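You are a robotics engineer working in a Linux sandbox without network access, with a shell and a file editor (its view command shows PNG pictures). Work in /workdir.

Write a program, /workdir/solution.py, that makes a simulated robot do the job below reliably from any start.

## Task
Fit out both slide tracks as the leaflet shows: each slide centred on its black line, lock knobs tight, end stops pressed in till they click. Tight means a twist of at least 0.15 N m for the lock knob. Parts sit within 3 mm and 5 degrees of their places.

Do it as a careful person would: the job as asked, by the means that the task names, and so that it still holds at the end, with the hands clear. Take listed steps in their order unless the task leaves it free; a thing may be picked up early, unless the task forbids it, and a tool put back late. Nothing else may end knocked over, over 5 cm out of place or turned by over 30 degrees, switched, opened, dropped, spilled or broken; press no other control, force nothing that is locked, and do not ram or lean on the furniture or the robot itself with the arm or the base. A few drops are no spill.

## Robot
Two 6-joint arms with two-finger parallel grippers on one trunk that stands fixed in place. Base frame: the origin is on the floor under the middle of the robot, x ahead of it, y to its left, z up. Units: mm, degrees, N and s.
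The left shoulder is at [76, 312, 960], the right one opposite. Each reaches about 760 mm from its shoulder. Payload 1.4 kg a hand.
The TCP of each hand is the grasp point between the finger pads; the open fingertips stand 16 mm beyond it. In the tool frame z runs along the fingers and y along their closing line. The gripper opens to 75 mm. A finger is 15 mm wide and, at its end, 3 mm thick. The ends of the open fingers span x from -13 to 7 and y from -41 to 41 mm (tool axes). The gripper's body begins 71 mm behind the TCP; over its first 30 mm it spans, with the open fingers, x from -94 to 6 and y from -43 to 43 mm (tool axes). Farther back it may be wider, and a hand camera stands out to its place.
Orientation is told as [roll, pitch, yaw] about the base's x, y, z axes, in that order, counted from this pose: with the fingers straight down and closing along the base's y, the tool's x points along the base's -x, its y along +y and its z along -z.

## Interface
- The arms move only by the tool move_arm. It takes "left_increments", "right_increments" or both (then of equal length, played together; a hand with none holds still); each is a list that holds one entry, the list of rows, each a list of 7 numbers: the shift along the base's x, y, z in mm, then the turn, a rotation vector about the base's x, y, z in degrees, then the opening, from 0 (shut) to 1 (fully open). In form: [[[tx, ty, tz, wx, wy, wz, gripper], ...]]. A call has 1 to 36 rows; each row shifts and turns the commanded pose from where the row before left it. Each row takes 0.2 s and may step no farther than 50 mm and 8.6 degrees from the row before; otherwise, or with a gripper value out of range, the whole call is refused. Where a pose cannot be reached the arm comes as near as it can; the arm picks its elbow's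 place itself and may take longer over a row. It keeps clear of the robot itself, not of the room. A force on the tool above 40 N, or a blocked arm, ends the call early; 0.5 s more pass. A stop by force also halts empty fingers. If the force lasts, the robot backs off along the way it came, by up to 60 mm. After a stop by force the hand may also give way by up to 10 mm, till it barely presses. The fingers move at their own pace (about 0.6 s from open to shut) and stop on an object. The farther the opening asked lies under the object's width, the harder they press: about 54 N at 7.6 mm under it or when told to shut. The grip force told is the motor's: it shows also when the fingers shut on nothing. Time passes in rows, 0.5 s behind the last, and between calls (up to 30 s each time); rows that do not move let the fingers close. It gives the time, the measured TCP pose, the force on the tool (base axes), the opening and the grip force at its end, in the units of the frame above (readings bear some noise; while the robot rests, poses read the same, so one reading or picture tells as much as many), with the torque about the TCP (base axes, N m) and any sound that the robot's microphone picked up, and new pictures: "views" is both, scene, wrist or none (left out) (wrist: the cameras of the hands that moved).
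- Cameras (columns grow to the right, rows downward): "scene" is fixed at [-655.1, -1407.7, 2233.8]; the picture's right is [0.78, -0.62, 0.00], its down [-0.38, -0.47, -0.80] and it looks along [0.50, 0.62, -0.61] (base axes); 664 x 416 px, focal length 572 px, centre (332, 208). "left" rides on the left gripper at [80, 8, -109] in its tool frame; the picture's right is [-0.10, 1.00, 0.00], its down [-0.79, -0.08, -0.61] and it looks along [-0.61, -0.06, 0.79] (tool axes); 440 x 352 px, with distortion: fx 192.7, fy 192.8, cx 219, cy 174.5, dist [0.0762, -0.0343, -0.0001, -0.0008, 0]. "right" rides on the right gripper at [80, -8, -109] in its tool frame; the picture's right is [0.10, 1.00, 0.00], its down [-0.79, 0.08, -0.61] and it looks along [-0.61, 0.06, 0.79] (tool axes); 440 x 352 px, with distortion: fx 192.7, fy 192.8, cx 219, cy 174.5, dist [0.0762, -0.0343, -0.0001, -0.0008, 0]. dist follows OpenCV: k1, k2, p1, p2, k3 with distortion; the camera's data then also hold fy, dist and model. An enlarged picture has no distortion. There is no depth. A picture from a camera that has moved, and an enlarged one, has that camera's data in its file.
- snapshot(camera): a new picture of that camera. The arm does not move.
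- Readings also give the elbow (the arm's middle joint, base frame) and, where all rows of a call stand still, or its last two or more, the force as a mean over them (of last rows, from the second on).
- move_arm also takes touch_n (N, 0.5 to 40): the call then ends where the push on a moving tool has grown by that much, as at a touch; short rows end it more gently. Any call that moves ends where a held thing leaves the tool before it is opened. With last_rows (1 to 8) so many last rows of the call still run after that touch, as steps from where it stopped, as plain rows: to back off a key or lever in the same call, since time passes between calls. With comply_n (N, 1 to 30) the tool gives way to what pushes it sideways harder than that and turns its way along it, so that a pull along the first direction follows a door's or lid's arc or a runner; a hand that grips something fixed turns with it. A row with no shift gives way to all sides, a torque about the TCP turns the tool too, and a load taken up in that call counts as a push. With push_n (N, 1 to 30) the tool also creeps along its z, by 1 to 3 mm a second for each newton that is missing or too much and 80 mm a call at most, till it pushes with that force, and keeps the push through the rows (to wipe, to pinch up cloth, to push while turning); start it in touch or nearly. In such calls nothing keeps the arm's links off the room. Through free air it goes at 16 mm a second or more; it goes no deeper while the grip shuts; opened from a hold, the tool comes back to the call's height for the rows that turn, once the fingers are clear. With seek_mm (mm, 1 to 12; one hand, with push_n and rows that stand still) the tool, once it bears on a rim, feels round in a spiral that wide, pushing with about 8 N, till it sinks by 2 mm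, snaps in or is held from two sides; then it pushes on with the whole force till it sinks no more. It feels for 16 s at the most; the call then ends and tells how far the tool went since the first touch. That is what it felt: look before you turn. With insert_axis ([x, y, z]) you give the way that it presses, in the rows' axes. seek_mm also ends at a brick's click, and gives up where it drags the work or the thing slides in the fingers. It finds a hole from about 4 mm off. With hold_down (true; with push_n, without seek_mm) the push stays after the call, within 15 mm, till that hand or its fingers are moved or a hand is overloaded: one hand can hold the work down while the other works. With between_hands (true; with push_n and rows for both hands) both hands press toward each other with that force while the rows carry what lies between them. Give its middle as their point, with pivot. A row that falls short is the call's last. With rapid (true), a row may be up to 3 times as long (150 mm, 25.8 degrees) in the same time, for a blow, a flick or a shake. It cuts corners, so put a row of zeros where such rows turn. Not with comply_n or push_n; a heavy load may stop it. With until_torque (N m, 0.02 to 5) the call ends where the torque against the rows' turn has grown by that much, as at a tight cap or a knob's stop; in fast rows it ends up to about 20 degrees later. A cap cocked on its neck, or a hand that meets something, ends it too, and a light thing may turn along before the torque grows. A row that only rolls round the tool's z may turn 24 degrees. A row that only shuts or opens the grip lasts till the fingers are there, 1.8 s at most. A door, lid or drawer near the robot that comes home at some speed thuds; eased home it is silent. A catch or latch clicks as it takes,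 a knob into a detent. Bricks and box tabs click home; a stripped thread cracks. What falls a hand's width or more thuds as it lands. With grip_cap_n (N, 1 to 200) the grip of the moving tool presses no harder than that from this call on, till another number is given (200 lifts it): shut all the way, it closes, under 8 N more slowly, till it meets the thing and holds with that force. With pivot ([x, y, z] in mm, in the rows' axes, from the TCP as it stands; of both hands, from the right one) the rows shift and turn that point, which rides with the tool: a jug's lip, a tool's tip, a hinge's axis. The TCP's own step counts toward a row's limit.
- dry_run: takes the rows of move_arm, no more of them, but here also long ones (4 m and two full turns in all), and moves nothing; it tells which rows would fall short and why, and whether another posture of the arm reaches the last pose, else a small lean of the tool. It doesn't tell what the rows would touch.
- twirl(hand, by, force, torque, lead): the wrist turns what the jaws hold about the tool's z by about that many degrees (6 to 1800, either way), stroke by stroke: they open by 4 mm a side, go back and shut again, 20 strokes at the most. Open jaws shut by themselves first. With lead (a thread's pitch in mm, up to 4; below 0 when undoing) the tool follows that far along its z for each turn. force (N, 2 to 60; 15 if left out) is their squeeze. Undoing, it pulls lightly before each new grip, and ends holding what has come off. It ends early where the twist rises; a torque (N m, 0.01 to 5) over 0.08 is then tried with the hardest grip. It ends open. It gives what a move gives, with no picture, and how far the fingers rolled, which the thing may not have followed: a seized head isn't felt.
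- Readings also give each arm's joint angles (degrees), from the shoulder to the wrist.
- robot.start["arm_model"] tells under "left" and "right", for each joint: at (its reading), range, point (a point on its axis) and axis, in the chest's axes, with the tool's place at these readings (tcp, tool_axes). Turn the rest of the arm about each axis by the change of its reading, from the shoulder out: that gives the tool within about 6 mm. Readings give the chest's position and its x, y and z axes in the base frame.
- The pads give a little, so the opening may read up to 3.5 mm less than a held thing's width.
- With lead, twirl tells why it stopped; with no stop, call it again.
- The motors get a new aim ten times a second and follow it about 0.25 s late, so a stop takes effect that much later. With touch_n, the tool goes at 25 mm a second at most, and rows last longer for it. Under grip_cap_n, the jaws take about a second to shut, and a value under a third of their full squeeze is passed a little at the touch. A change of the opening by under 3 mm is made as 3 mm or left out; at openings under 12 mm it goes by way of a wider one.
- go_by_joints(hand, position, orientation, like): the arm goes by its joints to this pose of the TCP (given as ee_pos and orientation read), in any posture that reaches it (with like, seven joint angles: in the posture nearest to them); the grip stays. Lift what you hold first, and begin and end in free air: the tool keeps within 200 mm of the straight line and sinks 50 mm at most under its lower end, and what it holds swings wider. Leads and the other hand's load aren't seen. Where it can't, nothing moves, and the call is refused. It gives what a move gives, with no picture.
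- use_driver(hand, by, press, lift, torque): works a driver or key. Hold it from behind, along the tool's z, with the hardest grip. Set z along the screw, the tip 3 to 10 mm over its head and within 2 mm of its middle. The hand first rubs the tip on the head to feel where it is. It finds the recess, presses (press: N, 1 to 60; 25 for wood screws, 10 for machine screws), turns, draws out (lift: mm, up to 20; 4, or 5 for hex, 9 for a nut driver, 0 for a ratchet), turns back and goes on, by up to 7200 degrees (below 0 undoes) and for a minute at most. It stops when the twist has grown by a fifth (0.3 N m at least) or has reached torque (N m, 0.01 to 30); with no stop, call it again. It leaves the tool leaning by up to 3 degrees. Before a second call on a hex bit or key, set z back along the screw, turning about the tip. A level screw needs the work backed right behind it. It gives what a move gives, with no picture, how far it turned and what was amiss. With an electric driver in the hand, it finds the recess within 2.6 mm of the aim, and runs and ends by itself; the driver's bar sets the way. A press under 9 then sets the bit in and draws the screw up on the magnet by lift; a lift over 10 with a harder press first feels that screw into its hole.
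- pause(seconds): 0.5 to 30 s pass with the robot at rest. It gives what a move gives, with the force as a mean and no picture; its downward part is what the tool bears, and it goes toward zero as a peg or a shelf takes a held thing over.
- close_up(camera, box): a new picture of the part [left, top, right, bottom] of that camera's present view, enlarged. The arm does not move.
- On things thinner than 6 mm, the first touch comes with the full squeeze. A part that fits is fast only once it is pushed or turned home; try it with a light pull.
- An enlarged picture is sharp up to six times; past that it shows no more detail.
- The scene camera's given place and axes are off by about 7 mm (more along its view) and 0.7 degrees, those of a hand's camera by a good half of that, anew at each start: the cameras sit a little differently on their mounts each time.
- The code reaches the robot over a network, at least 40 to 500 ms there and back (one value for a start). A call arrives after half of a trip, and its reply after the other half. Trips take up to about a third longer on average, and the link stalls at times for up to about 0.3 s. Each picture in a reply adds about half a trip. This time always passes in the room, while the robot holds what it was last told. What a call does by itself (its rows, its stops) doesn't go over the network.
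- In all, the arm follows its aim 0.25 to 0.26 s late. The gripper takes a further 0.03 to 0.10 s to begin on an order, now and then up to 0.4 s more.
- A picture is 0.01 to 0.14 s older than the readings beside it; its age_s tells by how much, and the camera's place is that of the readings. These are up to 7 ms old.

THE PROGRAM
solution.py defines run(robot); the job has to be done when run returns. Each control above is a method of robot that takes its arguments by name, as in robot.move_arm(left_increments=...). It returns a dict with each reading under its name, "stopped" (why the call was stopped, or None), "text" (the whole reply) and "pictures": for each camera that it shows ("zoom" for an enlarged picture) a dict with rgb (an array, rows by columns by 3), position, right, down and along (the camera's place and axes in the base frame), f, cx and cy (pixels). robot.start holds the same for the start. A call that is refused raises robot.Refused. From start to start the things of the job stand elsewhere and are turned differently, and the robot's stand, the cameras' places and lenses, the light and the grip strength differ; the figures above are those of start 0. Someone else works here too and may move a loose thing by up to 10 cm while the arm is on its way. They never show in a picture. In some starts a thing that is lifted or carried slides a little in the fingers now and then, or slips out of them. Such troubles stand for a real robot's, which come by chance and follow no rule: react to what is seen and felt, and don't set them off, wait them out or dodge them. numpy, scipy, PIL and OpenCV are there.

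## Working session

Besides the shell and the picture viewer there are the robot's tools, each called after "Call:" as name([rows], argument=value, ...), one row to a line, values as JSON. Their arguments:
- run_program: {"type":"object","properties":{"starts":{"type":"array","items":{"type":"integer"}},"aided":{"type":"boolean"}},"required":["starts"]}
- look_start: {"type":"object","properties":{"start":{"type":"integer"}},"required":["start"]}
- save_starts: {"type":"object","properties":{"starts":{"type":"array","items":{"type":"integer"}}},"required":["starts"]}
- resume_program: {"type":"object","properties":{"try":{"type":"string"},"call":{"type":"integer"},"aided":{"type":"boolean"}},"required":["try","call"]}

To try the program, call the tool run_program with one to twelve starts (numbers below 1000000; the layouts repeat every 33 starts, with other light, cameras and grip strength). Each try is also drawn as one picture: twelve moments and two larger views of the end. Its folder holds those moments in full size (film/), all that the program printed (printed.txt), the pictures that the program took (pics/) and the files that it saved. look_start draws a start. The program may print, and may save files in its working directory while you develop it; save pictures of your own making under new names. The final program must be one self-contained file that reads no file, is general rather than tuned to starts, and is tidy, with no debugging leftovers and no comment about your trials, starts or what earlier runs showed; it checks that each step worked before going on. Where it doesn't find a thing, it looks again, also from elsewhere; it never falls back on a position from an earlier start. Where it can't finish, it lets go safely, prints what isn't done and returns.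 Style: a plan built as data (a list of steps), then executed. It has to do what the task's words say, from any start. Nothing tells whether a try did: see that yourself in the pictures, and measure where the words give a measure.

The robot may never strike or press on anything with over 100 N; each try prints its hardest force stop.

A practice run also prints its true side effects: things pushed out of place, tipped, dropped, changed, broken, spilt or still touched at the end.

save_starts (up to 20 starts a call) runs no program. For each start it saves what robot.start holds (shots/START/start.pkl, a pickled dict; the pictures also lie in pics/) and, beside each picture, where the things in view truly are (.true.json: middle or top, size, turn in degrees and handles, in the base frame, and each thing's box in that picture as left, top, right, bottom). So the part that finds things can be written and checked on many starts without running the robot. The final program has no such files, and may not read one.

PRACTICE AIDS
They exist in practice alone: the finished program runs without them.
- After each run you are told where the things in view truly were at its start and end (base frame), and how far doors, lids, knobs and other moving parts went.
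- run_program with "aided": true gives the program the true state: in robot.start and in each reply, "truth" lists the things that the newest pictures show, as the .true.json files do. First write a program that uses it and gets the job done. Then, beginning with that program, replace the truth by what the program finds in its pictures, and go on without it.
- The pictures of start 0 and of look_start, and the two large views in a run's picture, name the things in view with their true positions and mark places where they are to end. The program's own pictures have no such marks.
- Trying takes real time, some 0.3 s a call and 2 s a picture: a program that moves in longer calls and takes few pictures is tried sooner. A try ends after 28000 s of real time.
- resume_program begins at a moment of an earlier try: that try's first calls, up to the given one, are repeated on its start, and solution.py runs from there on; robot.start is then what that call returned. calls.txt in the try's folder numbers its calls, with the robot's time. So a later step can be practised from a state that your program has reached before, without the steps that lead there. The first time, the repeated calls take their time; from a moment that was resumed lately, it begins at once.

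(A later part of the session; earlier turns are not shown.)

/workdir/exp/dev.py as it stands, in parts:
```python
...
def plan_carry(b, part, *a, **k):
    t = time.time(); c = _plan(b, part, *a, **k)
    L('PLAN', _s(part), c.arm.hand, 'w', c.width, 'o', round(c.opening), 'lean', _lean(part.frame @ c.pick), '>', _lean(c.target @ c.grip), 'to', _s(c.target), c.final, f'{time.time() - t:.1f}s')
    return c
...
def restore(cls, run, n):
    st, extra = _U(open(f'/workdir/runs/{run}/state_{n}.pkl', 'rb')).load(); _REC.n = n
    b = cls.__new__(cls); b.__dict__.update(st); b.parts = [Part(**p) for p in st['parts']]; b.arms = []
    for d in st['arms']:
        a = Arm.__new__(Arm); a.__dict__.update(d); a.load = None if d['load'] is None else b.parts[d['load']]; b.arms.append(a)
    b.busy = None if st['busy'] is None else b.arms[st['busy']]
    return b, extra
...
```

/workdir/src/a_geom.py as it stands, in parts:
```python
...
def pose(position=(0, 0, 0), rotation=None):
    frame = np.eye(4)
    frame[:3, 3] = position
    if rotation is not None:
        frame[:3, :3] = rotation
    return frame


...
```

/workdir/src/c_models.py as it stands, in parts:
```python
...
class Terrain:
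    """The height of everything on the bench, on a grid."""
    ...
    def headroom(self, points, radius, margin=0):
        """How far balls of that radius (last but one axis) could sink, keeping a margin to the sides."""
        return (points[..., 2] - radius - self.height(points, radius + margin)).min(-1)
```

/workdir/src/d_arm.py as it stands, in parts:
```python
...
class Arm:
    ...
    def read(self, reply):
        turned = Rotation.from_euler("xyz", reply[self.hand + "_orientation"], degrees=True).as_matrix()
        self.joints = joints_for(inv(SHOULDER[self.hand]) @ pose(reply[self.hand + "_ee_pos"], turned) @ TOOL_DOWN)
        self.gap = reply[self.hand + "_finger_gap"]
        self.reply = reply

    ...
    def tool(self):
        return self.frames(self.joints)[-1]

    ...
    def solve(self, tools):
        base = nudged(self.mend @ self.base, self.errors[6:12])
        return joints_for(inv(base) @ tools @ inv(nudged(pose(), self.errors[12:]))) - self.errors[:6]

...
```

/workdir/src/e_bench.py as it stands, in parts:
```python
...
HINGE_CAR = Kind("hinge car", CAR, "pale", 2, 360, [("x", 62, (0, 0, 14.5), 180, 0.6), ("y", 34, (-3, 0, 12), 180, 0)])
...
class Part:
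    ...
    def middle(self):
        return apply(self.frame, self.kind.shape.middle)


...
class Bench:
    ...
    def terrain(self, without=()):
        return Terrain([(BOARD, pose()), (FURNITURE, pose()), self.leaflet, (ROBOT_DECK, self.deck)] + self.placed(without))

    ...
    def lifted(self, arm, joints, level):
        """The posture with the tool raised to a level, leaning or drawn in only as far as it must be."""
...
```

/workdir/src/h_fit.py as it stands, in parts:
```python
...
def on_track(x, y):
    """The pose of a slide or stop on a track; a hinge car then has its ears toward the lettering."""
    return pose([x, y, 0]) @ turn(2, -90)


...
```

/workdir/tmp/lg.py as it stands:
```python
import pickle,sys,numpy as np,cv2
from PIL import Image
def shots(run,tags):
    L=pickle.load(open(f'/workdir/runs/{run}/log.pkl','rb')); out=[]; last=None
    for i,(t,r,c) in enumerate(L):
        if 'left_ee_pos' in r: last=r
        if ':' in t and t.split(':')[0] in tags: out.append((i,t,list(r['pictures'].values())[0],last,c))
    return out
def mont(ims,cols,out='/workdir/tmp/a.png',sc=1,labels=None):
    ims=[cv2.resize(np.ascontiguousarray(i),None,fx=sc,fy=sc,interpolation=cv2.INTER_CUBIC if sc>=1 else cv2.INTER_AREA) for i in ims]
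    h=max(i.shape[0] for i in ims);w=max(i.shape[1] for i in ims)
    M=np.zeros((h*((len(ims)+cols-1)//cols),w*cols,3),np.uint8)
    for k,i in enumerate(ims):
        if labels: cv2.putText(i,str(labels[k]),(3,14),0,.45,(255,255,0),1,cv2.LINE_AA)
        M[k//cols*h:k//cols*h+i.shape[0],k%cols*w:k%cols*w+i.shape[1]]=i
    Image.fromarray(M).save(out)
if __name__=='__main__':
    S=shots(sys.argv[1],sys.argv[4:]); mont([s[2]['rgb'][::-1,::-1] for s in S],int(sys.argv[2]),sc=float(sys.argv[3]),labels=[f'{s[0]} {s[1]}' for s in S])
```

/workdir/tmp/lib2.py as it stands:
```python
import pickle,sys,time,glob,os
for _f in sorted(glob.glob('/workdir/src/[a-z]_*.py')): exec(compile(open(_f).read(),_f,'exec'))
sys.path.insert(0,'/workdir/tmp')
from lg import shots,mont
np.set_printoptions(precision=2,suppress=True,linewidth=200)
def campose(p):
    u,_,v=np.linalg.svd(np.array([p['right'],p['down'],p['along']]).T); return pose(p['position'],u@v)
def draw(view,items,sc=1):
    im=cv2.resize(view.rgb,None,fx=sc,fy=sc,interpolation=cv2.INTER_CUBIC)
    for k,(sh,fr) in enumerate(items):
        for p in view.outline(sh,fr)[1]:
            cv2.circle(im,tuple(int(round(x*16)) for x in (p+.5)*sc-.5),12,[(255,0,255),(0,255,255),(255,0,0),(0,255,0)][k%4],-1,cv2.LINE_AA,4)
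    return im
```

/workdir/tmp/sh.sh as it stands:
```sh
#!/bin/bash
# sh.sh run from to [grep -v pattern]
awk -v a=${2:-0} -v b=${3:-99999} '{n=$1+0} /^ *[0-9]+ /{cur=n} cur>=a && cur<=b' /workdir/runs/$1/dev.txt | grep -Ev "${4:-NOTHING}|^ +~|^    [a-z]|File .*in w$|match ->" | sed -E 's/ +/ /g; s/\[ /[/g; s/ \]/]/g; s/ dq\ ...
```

```bash
cd /workdir && tmp/sh.sh 010_start4 126 186 'dr|drive|locate' | head -30; tmp/sh.sh 010_start1 0 300 'drive|identify|leaflet|settle|grip' | sed -n '/SAVED surv/,$p' | cut -c1-200 | sed -E 's/<[^>]*> View -> True//'; python tmp/replay.py 010_start4 2 1.5 138 139 178 179
```

```text
 126 note right Fit(0.81,629,[-65.8 111.9 294.3][-8.3 169.2 54.2])  mend at tool [0.11 0.3 -0.31 -0.08 0.01 -0.02]
 126 }  
 126 push <hinge car [-47.8 -196.3 -0.5][0. 0. -89.9]> -48 0 { [real 233]
 126 plan_push <hinge car [-47.8 -196.3 -0.5][0. 0. -89.9]> -48 0 -> (right,[-0. -0. 31.][-127.3 127.3 0.],0.00) lean 0
 129 note right Fit(0.82,834,[190. 1.7 229.1][-99.9 -110.9 -39.])  mend at tool [-0.06 0.68 -0.37 0.08 -0.07 0.09]
 131 settle -> True 
 139 note right Fit(0.71,868,[-2.2 14.8 183.9][-100.6 -110.8 -36.1])  mend at tool [0.84 1.35 -0.51 -0.02 -0.1 -0.05]
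 142 note right Fit(0.73,858,[-2.9 15.5 183.4][-100.4 -110.7 -36.3])  mend at tool [0.55 1.1 -0.88 -0.21 -0.06 -0.16]
 145 note right Fit(0.75,863,[-4.2 16.2 183.7][-100.5 -110.9 -36.7])  mend at tool [0.61 0.98 -0.84 -0.23 -0.05 -0.17]
 148 note right Fit(0.74,863,[-4.4 16.3 183.7][-100.5 -110.9 -36.9])  mend at tool [0.44 0.89 -0.56 -0.18 -0.05 -0.14]
 151 note right Fit(0.76,859,[-4.9 16.7 184.3][-100.5 -111. -36.8])  mend at tool [0.19 0.86 -0.37 -0.15 -0.07 -0.13]
 152 grip 75.00 -> True gap 74.8 force 0.1 at[-48.1 2.9 29.1]
 153 }  
 153 push <hinge car [-48.1 -2.9 -0.5][0. 0. -90.]> -48 0 { [real 273]
 153 plan_push <hinge car [-48.1 -2.9 -0.5][0. 0. -90.]> -48 0 -> (right,[0. -1.2 31.6][-123.4 123.4 8.1],0.00) lean 8
 156 note right Fit(0.78,1107,[-3. -20. 216.5][-96.2 -106. -43.7])  mend at tool [-0.3 1.62 0.11 0.05 -0.02 -0.06]
 159 settle -> True 
 162 note right Fit(0.77,958,[-4.7 4.1 186.8][-95.8 -105.9 -43.3])  mend at tool [-0.06 0.52 0.49 -0.02 -0.04 -0.08]
 165 note right Fit(0.78,929,[-5.4 8.1 186.9][-95.8 -106. -42.8])  mend at tool [-0.05 0.25 -0.16 -0.08 0.03 -0.06]
 168 note right Fit(0.78,933,[-5.7 8.2 187.1][-95.8 -106. -42.8])  mend at tool [-0.06 0.15 -0.21 -0.06 0.04 -0.05]
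 171 note right Fit(0.79,934,[-5.8 8.3 187.2][-95.8 -106. -42.8])  mend at tool [-0.09 0.19 -0.14 -0.06 0.03 -0.05]
 174 note right Fit(0.78,935,[-5.8 8.7 187.1][-95.8 -106.1 -42.8])  mend at tool [-0.25 0.09 -0.03 -0.07 0.02 -0.04]
 175 grip 75.00 -> True gap 74.9 force 0.0 at[-49.2 2.6 29.5]
 176 }  
 176 push <hinge car [-48.4 -1.7 -0.5][0. -0. -90.1]> -48 0 { [real 301]
 176 plan_push <hinge car [-48.4 -1.7 -0.5][0. -0. -90.1]> -48 0 -> (right,[0. -1.2 31.6][-123.4 123.4 8.1],0.00) lean 8
 179 note right Fit(0.94,1091,[-4.2 -18.9 215.6][-95.6 -106.3 -44.5])  mend at tool [-0.63 -1.28 0.5 0.24 0.04 0.21]
 182 settle -> True 
 185 note right Fit(0.77,956,[-7. 4.5 188.2][-95.7 -105.8 -43.6])  mend at tool [0.01 0.32 0.48 0.12 -0.02 -0.02]
 186 grip 75.00 -> True gap 75.0 force 0.3 at[-47.6 5.9 33.6]
 87 SAVED surveyed [] [real 191]
 87 PLAN <hinge car [-168.9 -170.5 -12.6][-0. 0. 42.4]> right w 34 o 48 lean 0 > 0 to [-48. -197. 0.][0. 0. -90.] True 0.3s
 87 pick <hinge car [-168.9 -170.5 -12.6][-0. 0. 42.4]> Carry { [real 191]
 90 locate right <hinge car [-168.9 -170.5 -12.6][-0. 0. 42.4]> -> True <hinge car [-170.6 -170.7 -11.5][-0. 0. 42.6]> last 0.85/507 TRUTH d[-1.6 0.3 0.6] yaw 42.0 tilt 0
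 95 see_load right -> True [-3. 0.1 20.][-0.1 180. 0.1] -> [-174.1 -172.6 27.3][0. 1.1 42.8] last 0.85/462 TRUTH d[-2.7 -0.4 1.4] yaw 42.0 tilt 1
 95 }  
 95 put_down Carry { [real 205]
 98 note right Fit(0.95,247,[67.8 -177.1 57.4][-142.2 -7.7 -1.6])  mend at tool [0.76 1.02 0.11 0.08 -0.07 0.06]
 98 see_load right View -> True [-3.1 -0.1 19.9][-0.6 179.8 0.2] -> [-51.9 -196.1 24.9][-0.9 1. -90.2] last 0.83/458 TRUTH d[-0.4 0.9 1.] yaw -90.0 tilt 1
 105 note right Fit(0.93,253,[65.2 -189.6 68.4][-141.9 -7.4 -2.8])  mend at tool [0.38 0.36 -0.22 0.03 -0.03 0.01]
 105 locate right  <hinge car [-48. -199. 0.3][-0. 0. -90.1]> last 0.86/509 TRUTH d[-0. 0. 0.5] yaw -90.0 tilt 0
 105 }  
 105 push <hinge car [-48. -199. 0.3][-0. 0. -90.1]> -48 0 { [real 224]
 105 plan_push <hinge car [-48. -199. 0.3][-0. 0. -90.1]> -48 0 -> (right,[0. -3.4 32.1][-114.9 114.9 22.9],0.00) lean 23
 108 note right Fit(0.81,912,[192.8 -32.6 225.7][-85.4 -94.4 -54.7])  mend at tool [0.56 -0.97 0.18 0.13 -0.09 -0.25]
 108 locate right  <hinge car [-46.8 -199. -1.][-0. 0. -90.]> last 0.77/391 TRUTH d[1.2 -0. -0.9] yaw -90.0 tilt 0
 115 note right Fit(0.92,815,[154.8 13.9 202.2][-84.7 -96. -50.8])  mend at tool [0.78 -2.62 -0. -0.2 -0.08 -0.25]
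 115 locate right  <hinge car [-48. -166.3 -0.3][0. 0. -91.2]> last 0.79/415 TRUTH d[-0. -0.3 -0.2] yaw -91.0 tilt 0
 117 }  
 117 push <hinge car [-48. -166.3 -0.3][0. 0. -91.2]> -48 0 { [real 241]
 117 plan_push <hinge car [-48. -166.3 -0.3][0. 0. -91.2]> -48 0 -> (right,[0. -3.4 32.1][-114.9 114.9 22.9],0.00) lean 23
 120 note right Fit(0.82,1086,[153.5 -23.3 226.3][-85.3 -95.9 -54.])  mend at tool [-0.06 1.05 0.13 0.04 -0.07 0.09]
 120 locate right  <hinge car [-48. -166.3 -0.2][-0. 0. -91.1]> last 0.80/433 TRUTH d[-0. -0.3 -0.1] yaw -91.0 til
 128 note right Fit(0.81,1006,[21.9 -2.2 195.7][-84.8 -95.6 -51.4])  mend at tool [1.09 1.43 -0.33 -0.16 -0.09 -0.11]
 128 locate right  <hinge car [-48. -32.5 -0.4][-0. -0. -91.4]> last 0.77/375 TRUTH d[0. 3.5 -0.2] yaw -91.0 tilt 0
 130 }  
 130 push <hinge car [-48. -32.5 -0.4][-0. -0. -91.4]> -48 0 { [real 260]
 130 plan_push <hinge car [-48. -32.5 -0.4][-0. -0. -91.4]> -48 0 -> (right,[0. -3.4 32.1][-114.9 114.9 22.9],0.00) lean 23
 133 note right Fit(0.85,1301,[23.1 -35.9 218.5][-85.3 -96. -54.4])  mend at tool [-0.35 0.83 -0.15 0.05 -0.02 0.13]
 133 locate right  <hinge car [-47.1 -35.3 -0.7][-0. -0. -91.]> last 0.76/392 TRUTH d[0.9 0.7 -0.6] yaw -91.0 til
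 140 note right Fit(0.93,1010,[-0.6 -5.1 193.9][-84.8 -95.7 -52.3])  mend at tool [0.78 -1.81 -0.66 -0.07 -0.03 -0.1]
 140 locate right  <hinge car [-47.7 -10.3 -0.4][0. 0. -91.]> last 0.76/375 TRUTH d[0.3 -0.3 -0.2] yaw -90.0 tilt 0
 143 note right Fit(0.94,1048,[-7.4 -5.3 195.5][-85.1 -95.9 -53.1])  mend at tool [0.68 -1.95 -0.78 -0.12 -0.02 -0.12]
 143 locate right  <hinge car [-48. -4.1 -0.4][-0. 0. -90.9]> last 0.73/376 TRUTH d[-0. -0.1 -0.3] yaw -90.0 tilt 0
 146 note right Fit(0.91,1029,[-8.5 -3.4 195.6][-85.5 -95.8 -53.3])  mend at tool [0.5 -1.56 -0.47 -0.08 -0.02 -0.1]
 146 locate right  <hinge car [-48. -3.1 -0.5][-0. -0. -90.8]> last 0.75/374 TRUTH d[0. -0.1 -0.4] yaw -90.0 tilt 0
 149 note right Fit(0.91,1039,[-9. -4.2 195.8][-85.4 -95.8 -53.3])  mend at tool [0.43 -1.33 -0.56 -0.02 -0.01 -0.1]
 149 locate right  <hinge car [-48. -2.6 -0.5][-0. -0. -90.9]> last 0.74/374 TRUTH d[-0. 0.4 -0.3] yaw -90.0 tilt 0
 152 note right Fit(0.91,1038,[-9.2 -4.5 195.9][-85.4 -95.8 -53.4])  mend at tool [0.39 -1.17 -0.51 -0.02 -0. -0.1]
 152 locate right  <hinge car [-48. -2.3 -0.5][0. -0. -90.9]> last 0.78/374 TRUTH d[-0. -0.3 -0.4] yaw -90.0 tilt 0
 154 }  
 154 push <hinge car [-48. -2.3 -0.5][0. -0. -90.9]> -48 0 { [real 292]
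 154 plan_push <hinge car [-48. -2.3 -0.5][0. -0. -90.9]> -48 0 -> (right,[0. -3.4 32.1][-114.9 114.9 22.9],0.00) lean 23
 157 note right Fit(0.86,1324,[-8.4 -39.8 215.5][-85.2 -95.8 -54.4])  mend at tool [-0.08 0.45 -0.08 0.13 -0.01 0.05]
 157 locate right  <hinge car [-47. -2.1 -1.][-0. -0. -90.6]> last 0.77/391 TRUTH d[1. -0.1 -0.8] yaw -90.0 tilt 0
 163 note right Fit(0.93,1069,[-9.1 -9.7 193.9][-85.3 -95.2 -54.5])  mend at tool [0.54 -0.73 -0.2 0.08 -0.01 -0.05]
 163 locate right  <hinge car [-47.9 -2.2 -0.5][0. -0. -91.1]> last 0.75/380 TRUTH d[0.1 -0.2 -0.4] yaw -90.0 tilt 0
 166 note right Fit(0.93,1061,[-9.3 -9.1 193.9][-85.3 -95.2 -54.3])  mend at tool [0.51 -0.72 -0.04 0.07 -0.02 -0.05]
 166 locate right  <hinge car [-48. -2. -0.5][0. 0. -91.1]> last 0.74/379 TRUTH d[-0. -0. -0.3] yaw -90.0 tilt 0
 169 note right Fit(0.93,1055,[-9.5 -7.6 194.2][-85.3 -95.4 -53.8])  mend at tool [0.53 -0.62 -0.19 0.05 -0.01 -0.06]
 169 locate right  <hinge car [-48.2 -1.8 -0.4][-0. 0. -91.]> last 0.74/378 TRUTH d[-0.2 0.2 -0.3] yaw -90.0 tilt 0
 172 note right Fit(0.93,1040,[-10.3 -5.1 196.4][-85.6 -96.1 -53.5])  mend at tool [0.41 -0.58 -0.27 -0. -0.01 -0.07]
 172 locate right  <hinge car [-48.2 -1.6 -0.4][0. 0. -91.1]> last 0.29/409 TRUTH d[-0.2 -0.6 -0.3] yaw -91.0 tilt 0
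 175 note right Fit(0.92,1043,[-10.2 -5.4 196.3][-85.5 -96. -53.5])  mend at tool [0.25 -0.36 -0.38 0.04 0.04 -0.03]
 175 locate right  <hinge car [-48.2 -1.6 -0.4][0. 0. -91.1]> last 0.75/375 TRUTH d[-0.2 -0.6 -0.3] yaw -91.0 tilt 0
 177 }  
 177 SAVED hinge car [real 325]
 177 PLAN <snap slide [-208.1 -248.2 -10.9][-0. 0. 84.4]> right w 32 o 46 lean 23 > 23 to [48. -182. 0.][0. 0. 90.] True 0.3s
 177 pick <snap slide [-208.1 -248.2 -10.9][-0. 0. 84.4]> Carry { [real 325]
 179 locate right <snap slide [-208.1 -248.2 -10.9][-0. 0. 84.4]> -> True <snap slide [-208.4 -250.2 -12.6][-0. -0. 84.5]> last 0.87/233 TRUTH d[-1.4 -2.2 -0.1] yaw -95.0
 184 see_load right -> True [4.7 0.1 21.8][-115.4 -115.3 22.5] -> [-208.7 -251. 31.8][-0.7 -0.6 84.6] last 0.91/196 TRUTH d[-0.9 -1. -0.7] yaw -95.0 tilt 0
 184 }  
 184 put_down Carry { [real 335]
 187 note right Fit(0.95,460,[182.8 -54.8 135.8][-86. -95.9 -53.1])  mend at tool [-0.99 -0.57 -0.37 0.02 0.06 -0.07]
 187 see_load right View -> True [4.5 0.2 21.8][-115.6 -115.6 22.4] -> [47.1 -181.9 29.5][-0.2 -0.5 89.7] last 0.86/195 TRUTH d[0. 0. 0.] yaw -91.0 tilt 1
 196 note right Fit(0.90,505,[183.4 -64.9 141.3][-85.6 -96.3 -53.2])  mend at tool [-0.95 0.68 -1.18 -0.01 0.11 0.04]
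 196 locate right  <snap slide [48.5 -181.9 0.2][0. 0. 89.9]> last 0.85/234 TRUTH d[0.5 0.1 0.7] yaw -90.0 tilt 0
 196 }  
 196 push <snap slide [48.5 -181.9 0.2][0. 0. 89.9]> 48 75 { [real 353]
 196 plan_push <snap slide [48.5 -181.9 0.2][0. 0. 89.9]> 48 75 -> (right,[0. -7.1 29.5][-95.8 95.8 47.3],75.00) lean 53
 199 note right Fit(0.94,322,[186.2 -48.5 108.3][-64.7 -74.6 -68.4])  mend at tool [0.06 -0.18 -0.88 0.04 0.19 -0.05]
 199 locate right  <snap slide [49. -181.8 0.1][-0. 0. 89.5]> last 0.86/227 TRUTH d[1. 0.2 0.6] yaw -90.0 tilt 0
 211 note right Fit(0.80,429,[-74.4 -38.2 89.9][-64. -74.2 -68.7])  mend at tool [-0.3 -0.89 -0.54 -0.04 0.29 -0.04]
 211 locate right  <snap slide [46.3 72. 0.4][-0. -0. -89.6]> last 0.86/164 TRUTH d[-2.7 0. 0.9] yaw -90.0 tilt 0
 214 note right Fit(0.81,430,[-76.3 -37.9 88.7][-63.9 -74.2 -68.8])  mend at tool [-0.51 -0.85 -0.36 -0.05 0.35 -0.03]
 214 locate right  <snap slide [46.3 74.1 0.4][0. 0. -89.6]> last 0.85/162 TRUTH d[-2.7 0.1 0.9] yaw -90.0 tilt 0
 216 }  
 216 SAVED snap slide [real 381]
 216 PLAN <end stop [-12. 281.1 -11.6][-0. 0. 145.1]> left w 24 o 38 lean 30 > 30 to [48. 128. 0.][0. 0. 90.] True 0.2s
 216 pick <end stop [-12. 281.1 -11.6][-0. 0. 145.1]> Carry { [real 382]
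 219 locate left <end stop [-12. 281.1 -11.6][-0. 0. 145.1]> -> True <end stop [-13.4 279.9 -12.5][-0. 0. 145.6]> last 0.74/179 TRUTH d[-1.4 -0.1 0.1] yaw 146.0 tilt 0
 224 see_load left -> True [10.1 0.3 30.3][-111.9 -111.7 28.6] -> [-14. 282.2 29.8][0. -2.7 146.1] last 0.68/116 TRUTH d[-1.2 1.8 1.4] yaw 146.0 tilt 0
 224 }  
 227 note left Fit(0.93,460,[-136.5 -71.7 124.][-90. -81.9 -54.9])  mend at tool [-0.95 1.94 0.18 0.02 -0.03 0.2]
 227 see_load left View -> True [8.6 0.3 32.3][-112.7 -112.1 27.9] -> [52.3 130. 27.8][-1.2 -0.7 90.7] last 0.81/114 TRUTH d[2. 0.1 -0.6] yaw 90.0 tilt 2
 227 SAVED stop [real 399]
```

View /workdir/tmp/p.png

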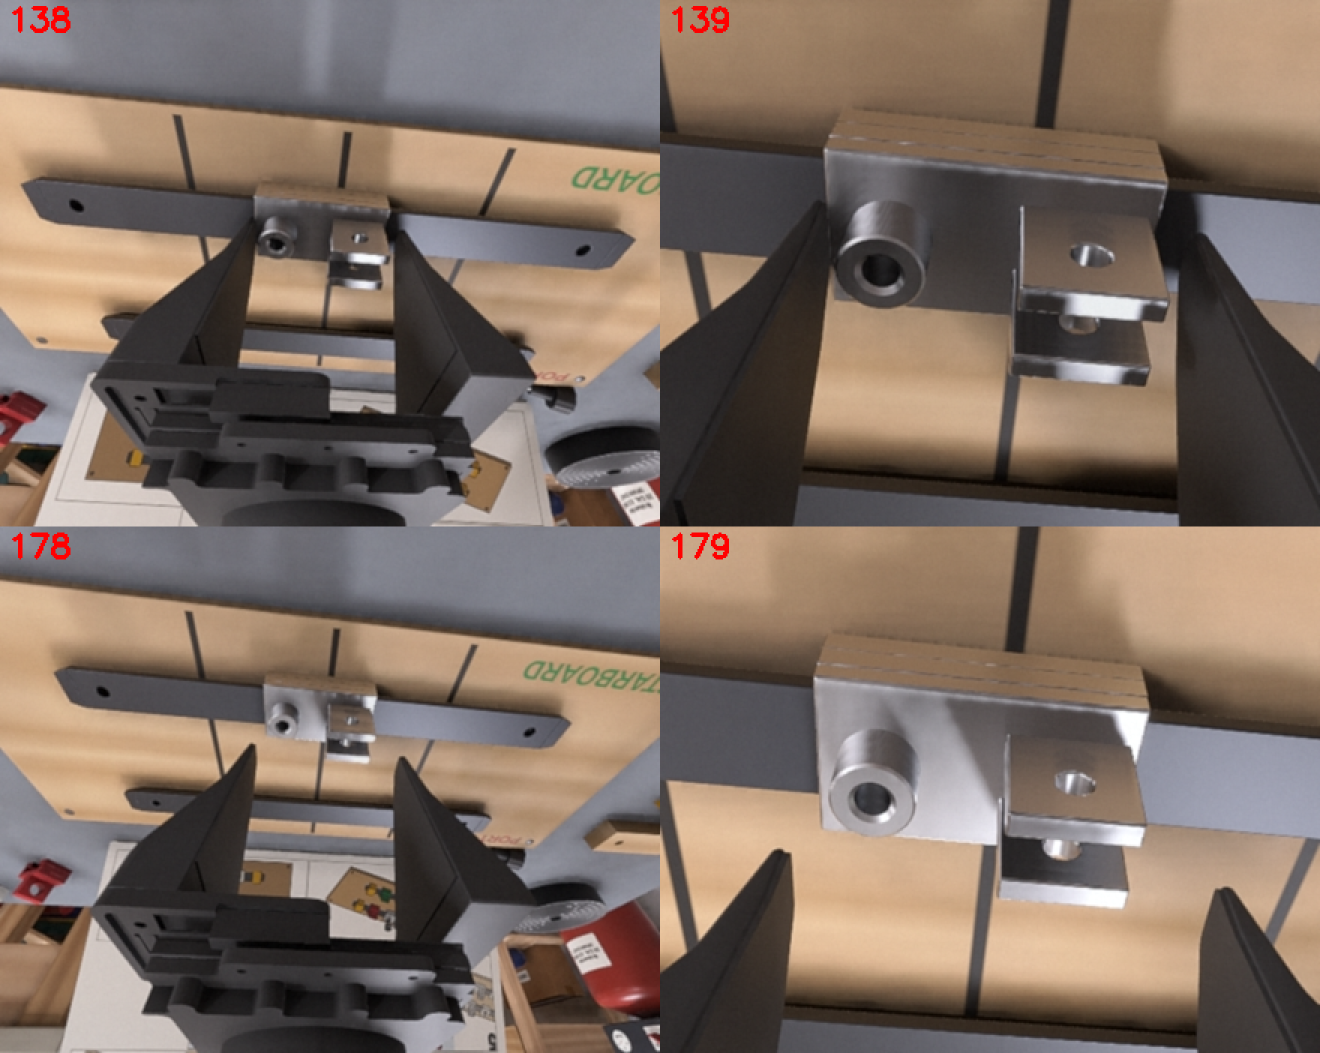

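```bash
cd /workdir && cat > tmp/dv.py <<'E'
exec(open('/workdir/tmp/lib2.py').read())
from replay import *
os.chdir('/workdir/tmp'); exec(open('/workdir/exp/dev.py').read())
def parts_room(arm,t,q,gap,margin=0):
    out=[]; oh=Terrain.headroom
    def h(s,p,r,m=0):
        v=oh(s,p,r,m); out.append(round(float(v.min()))); return v
    Terrain.headroom=h; arm.headroom(t,np.atleast_2d(q),gap,margin=margin); Terrain.headroom=oh; return out
E
cat > tmp/r3.py <<'E'
exec(open('/workdir/tmp/dv.py').read())
b,_=restore(Fitter,'010_start12',96); arm=b.arms[0]
part=[p for p in b.parts if p.kind is HINGE_CAR and p.middle[0]<0][0]
c=plan_carry(b,part,on_track(-48,-197)[None]); t=b.terrain()
goal=arm.solve(pose(Z*45)@part.frame@c.pick); print(arm.joints,goal,arm.tool[:3,3])
print(parts_room(arm,t,arm.joints,48),parts_room(arm,t,arm.joints,48,12),parts_room(arm,t,goal,48),parts_room(arm,t,goal,48,12))
for level in (58,100,240,265,290,360):
    up,over=b.lifted(arm,arm.joints,level),b.lifted(arm,goal,level); print(level,up,over,parts_room(arm,t,np.linspace(up,over,50),48,12),parts_room(arm,t,np.linspace(goal,over,50),48,0))
E
python tmp/r3.py
```

```text
[-44.89  -9.98 109.77  70.51   0.04   0.21] [-28.14  21.1  122.53  15.38   9.48  25.64] [-244.2  -406.64  241.26]
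[235, 235, 260, 263, 284, 193, 181, 319, 211, 286] [235, 235, 243, 263, 282, 193, 181, 297, 211, 286] [46, 46, 73, 73, 89, 139, 124, 108, 126, 259] [2, 3, 38, -38, -29, 137, 124, 108, 126, 259]
58 [-44.89  -9.98 109.77  70.51   0.04   0.21] [-28.14  21.1  122.53  15.38   9.48  25.64] [2, 3, 38, -38, -29, 137, 124, 108, 126, 225] [46, 46, 73, 73, 89, 139, 124, 108, 126, 259]
100 [-44.89  -9.98 109.77  70.51   0.04   0.21] [-28.06  15.06 118.09  25.88   9.51  25.72] [48, 50, 81, 8, 18, 165, 130, 154, 173, 233] [46, 46, 73, 73, 89, 139, 124, 108, 126, 259]
240 [-44.89  -9.98 109.77  70.51   0.04   0.21] [-27.83   7.72  93.83  57.52   9.58  25.95] [188, 190, 218, 139, 146, 190, 174, 294, 208, 286] [46, 46, 73, -14, 21, 139, 124, 108, 126, 259]
265 [-44.8   -9.44 103.89  75.85   0.05   0.29] [-27.79   8.18  87.6   63.29   9.6   25.99] [213, 215, 243, 163, 170, 214, 198, 319, 232, 298] [46, 46, 73, -19, 10, 139, 124, 108, 126, 259]
290 [-44.71  -8.35  97.18  81.47   0.06   0.38] [-27.75   9.23  80.59  69.25   9.61  26.03] [238, 240, 268, 188, 195, 239, 223, 344, 257, 311] [46, 46, 73, -21, 1, 139, 124, 108, 126, 259]
360 [-44.92 -17.49  88.83  81.97  -0.66   0.12] [-27.65  10.49  63.1   80.5    9.6   26.08] [310, 308, 340, 271, 267, 281, 264, 345, 307, 339] [46, 46, 73, -22, -1, 139, 124, 108, 126, 259]
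```

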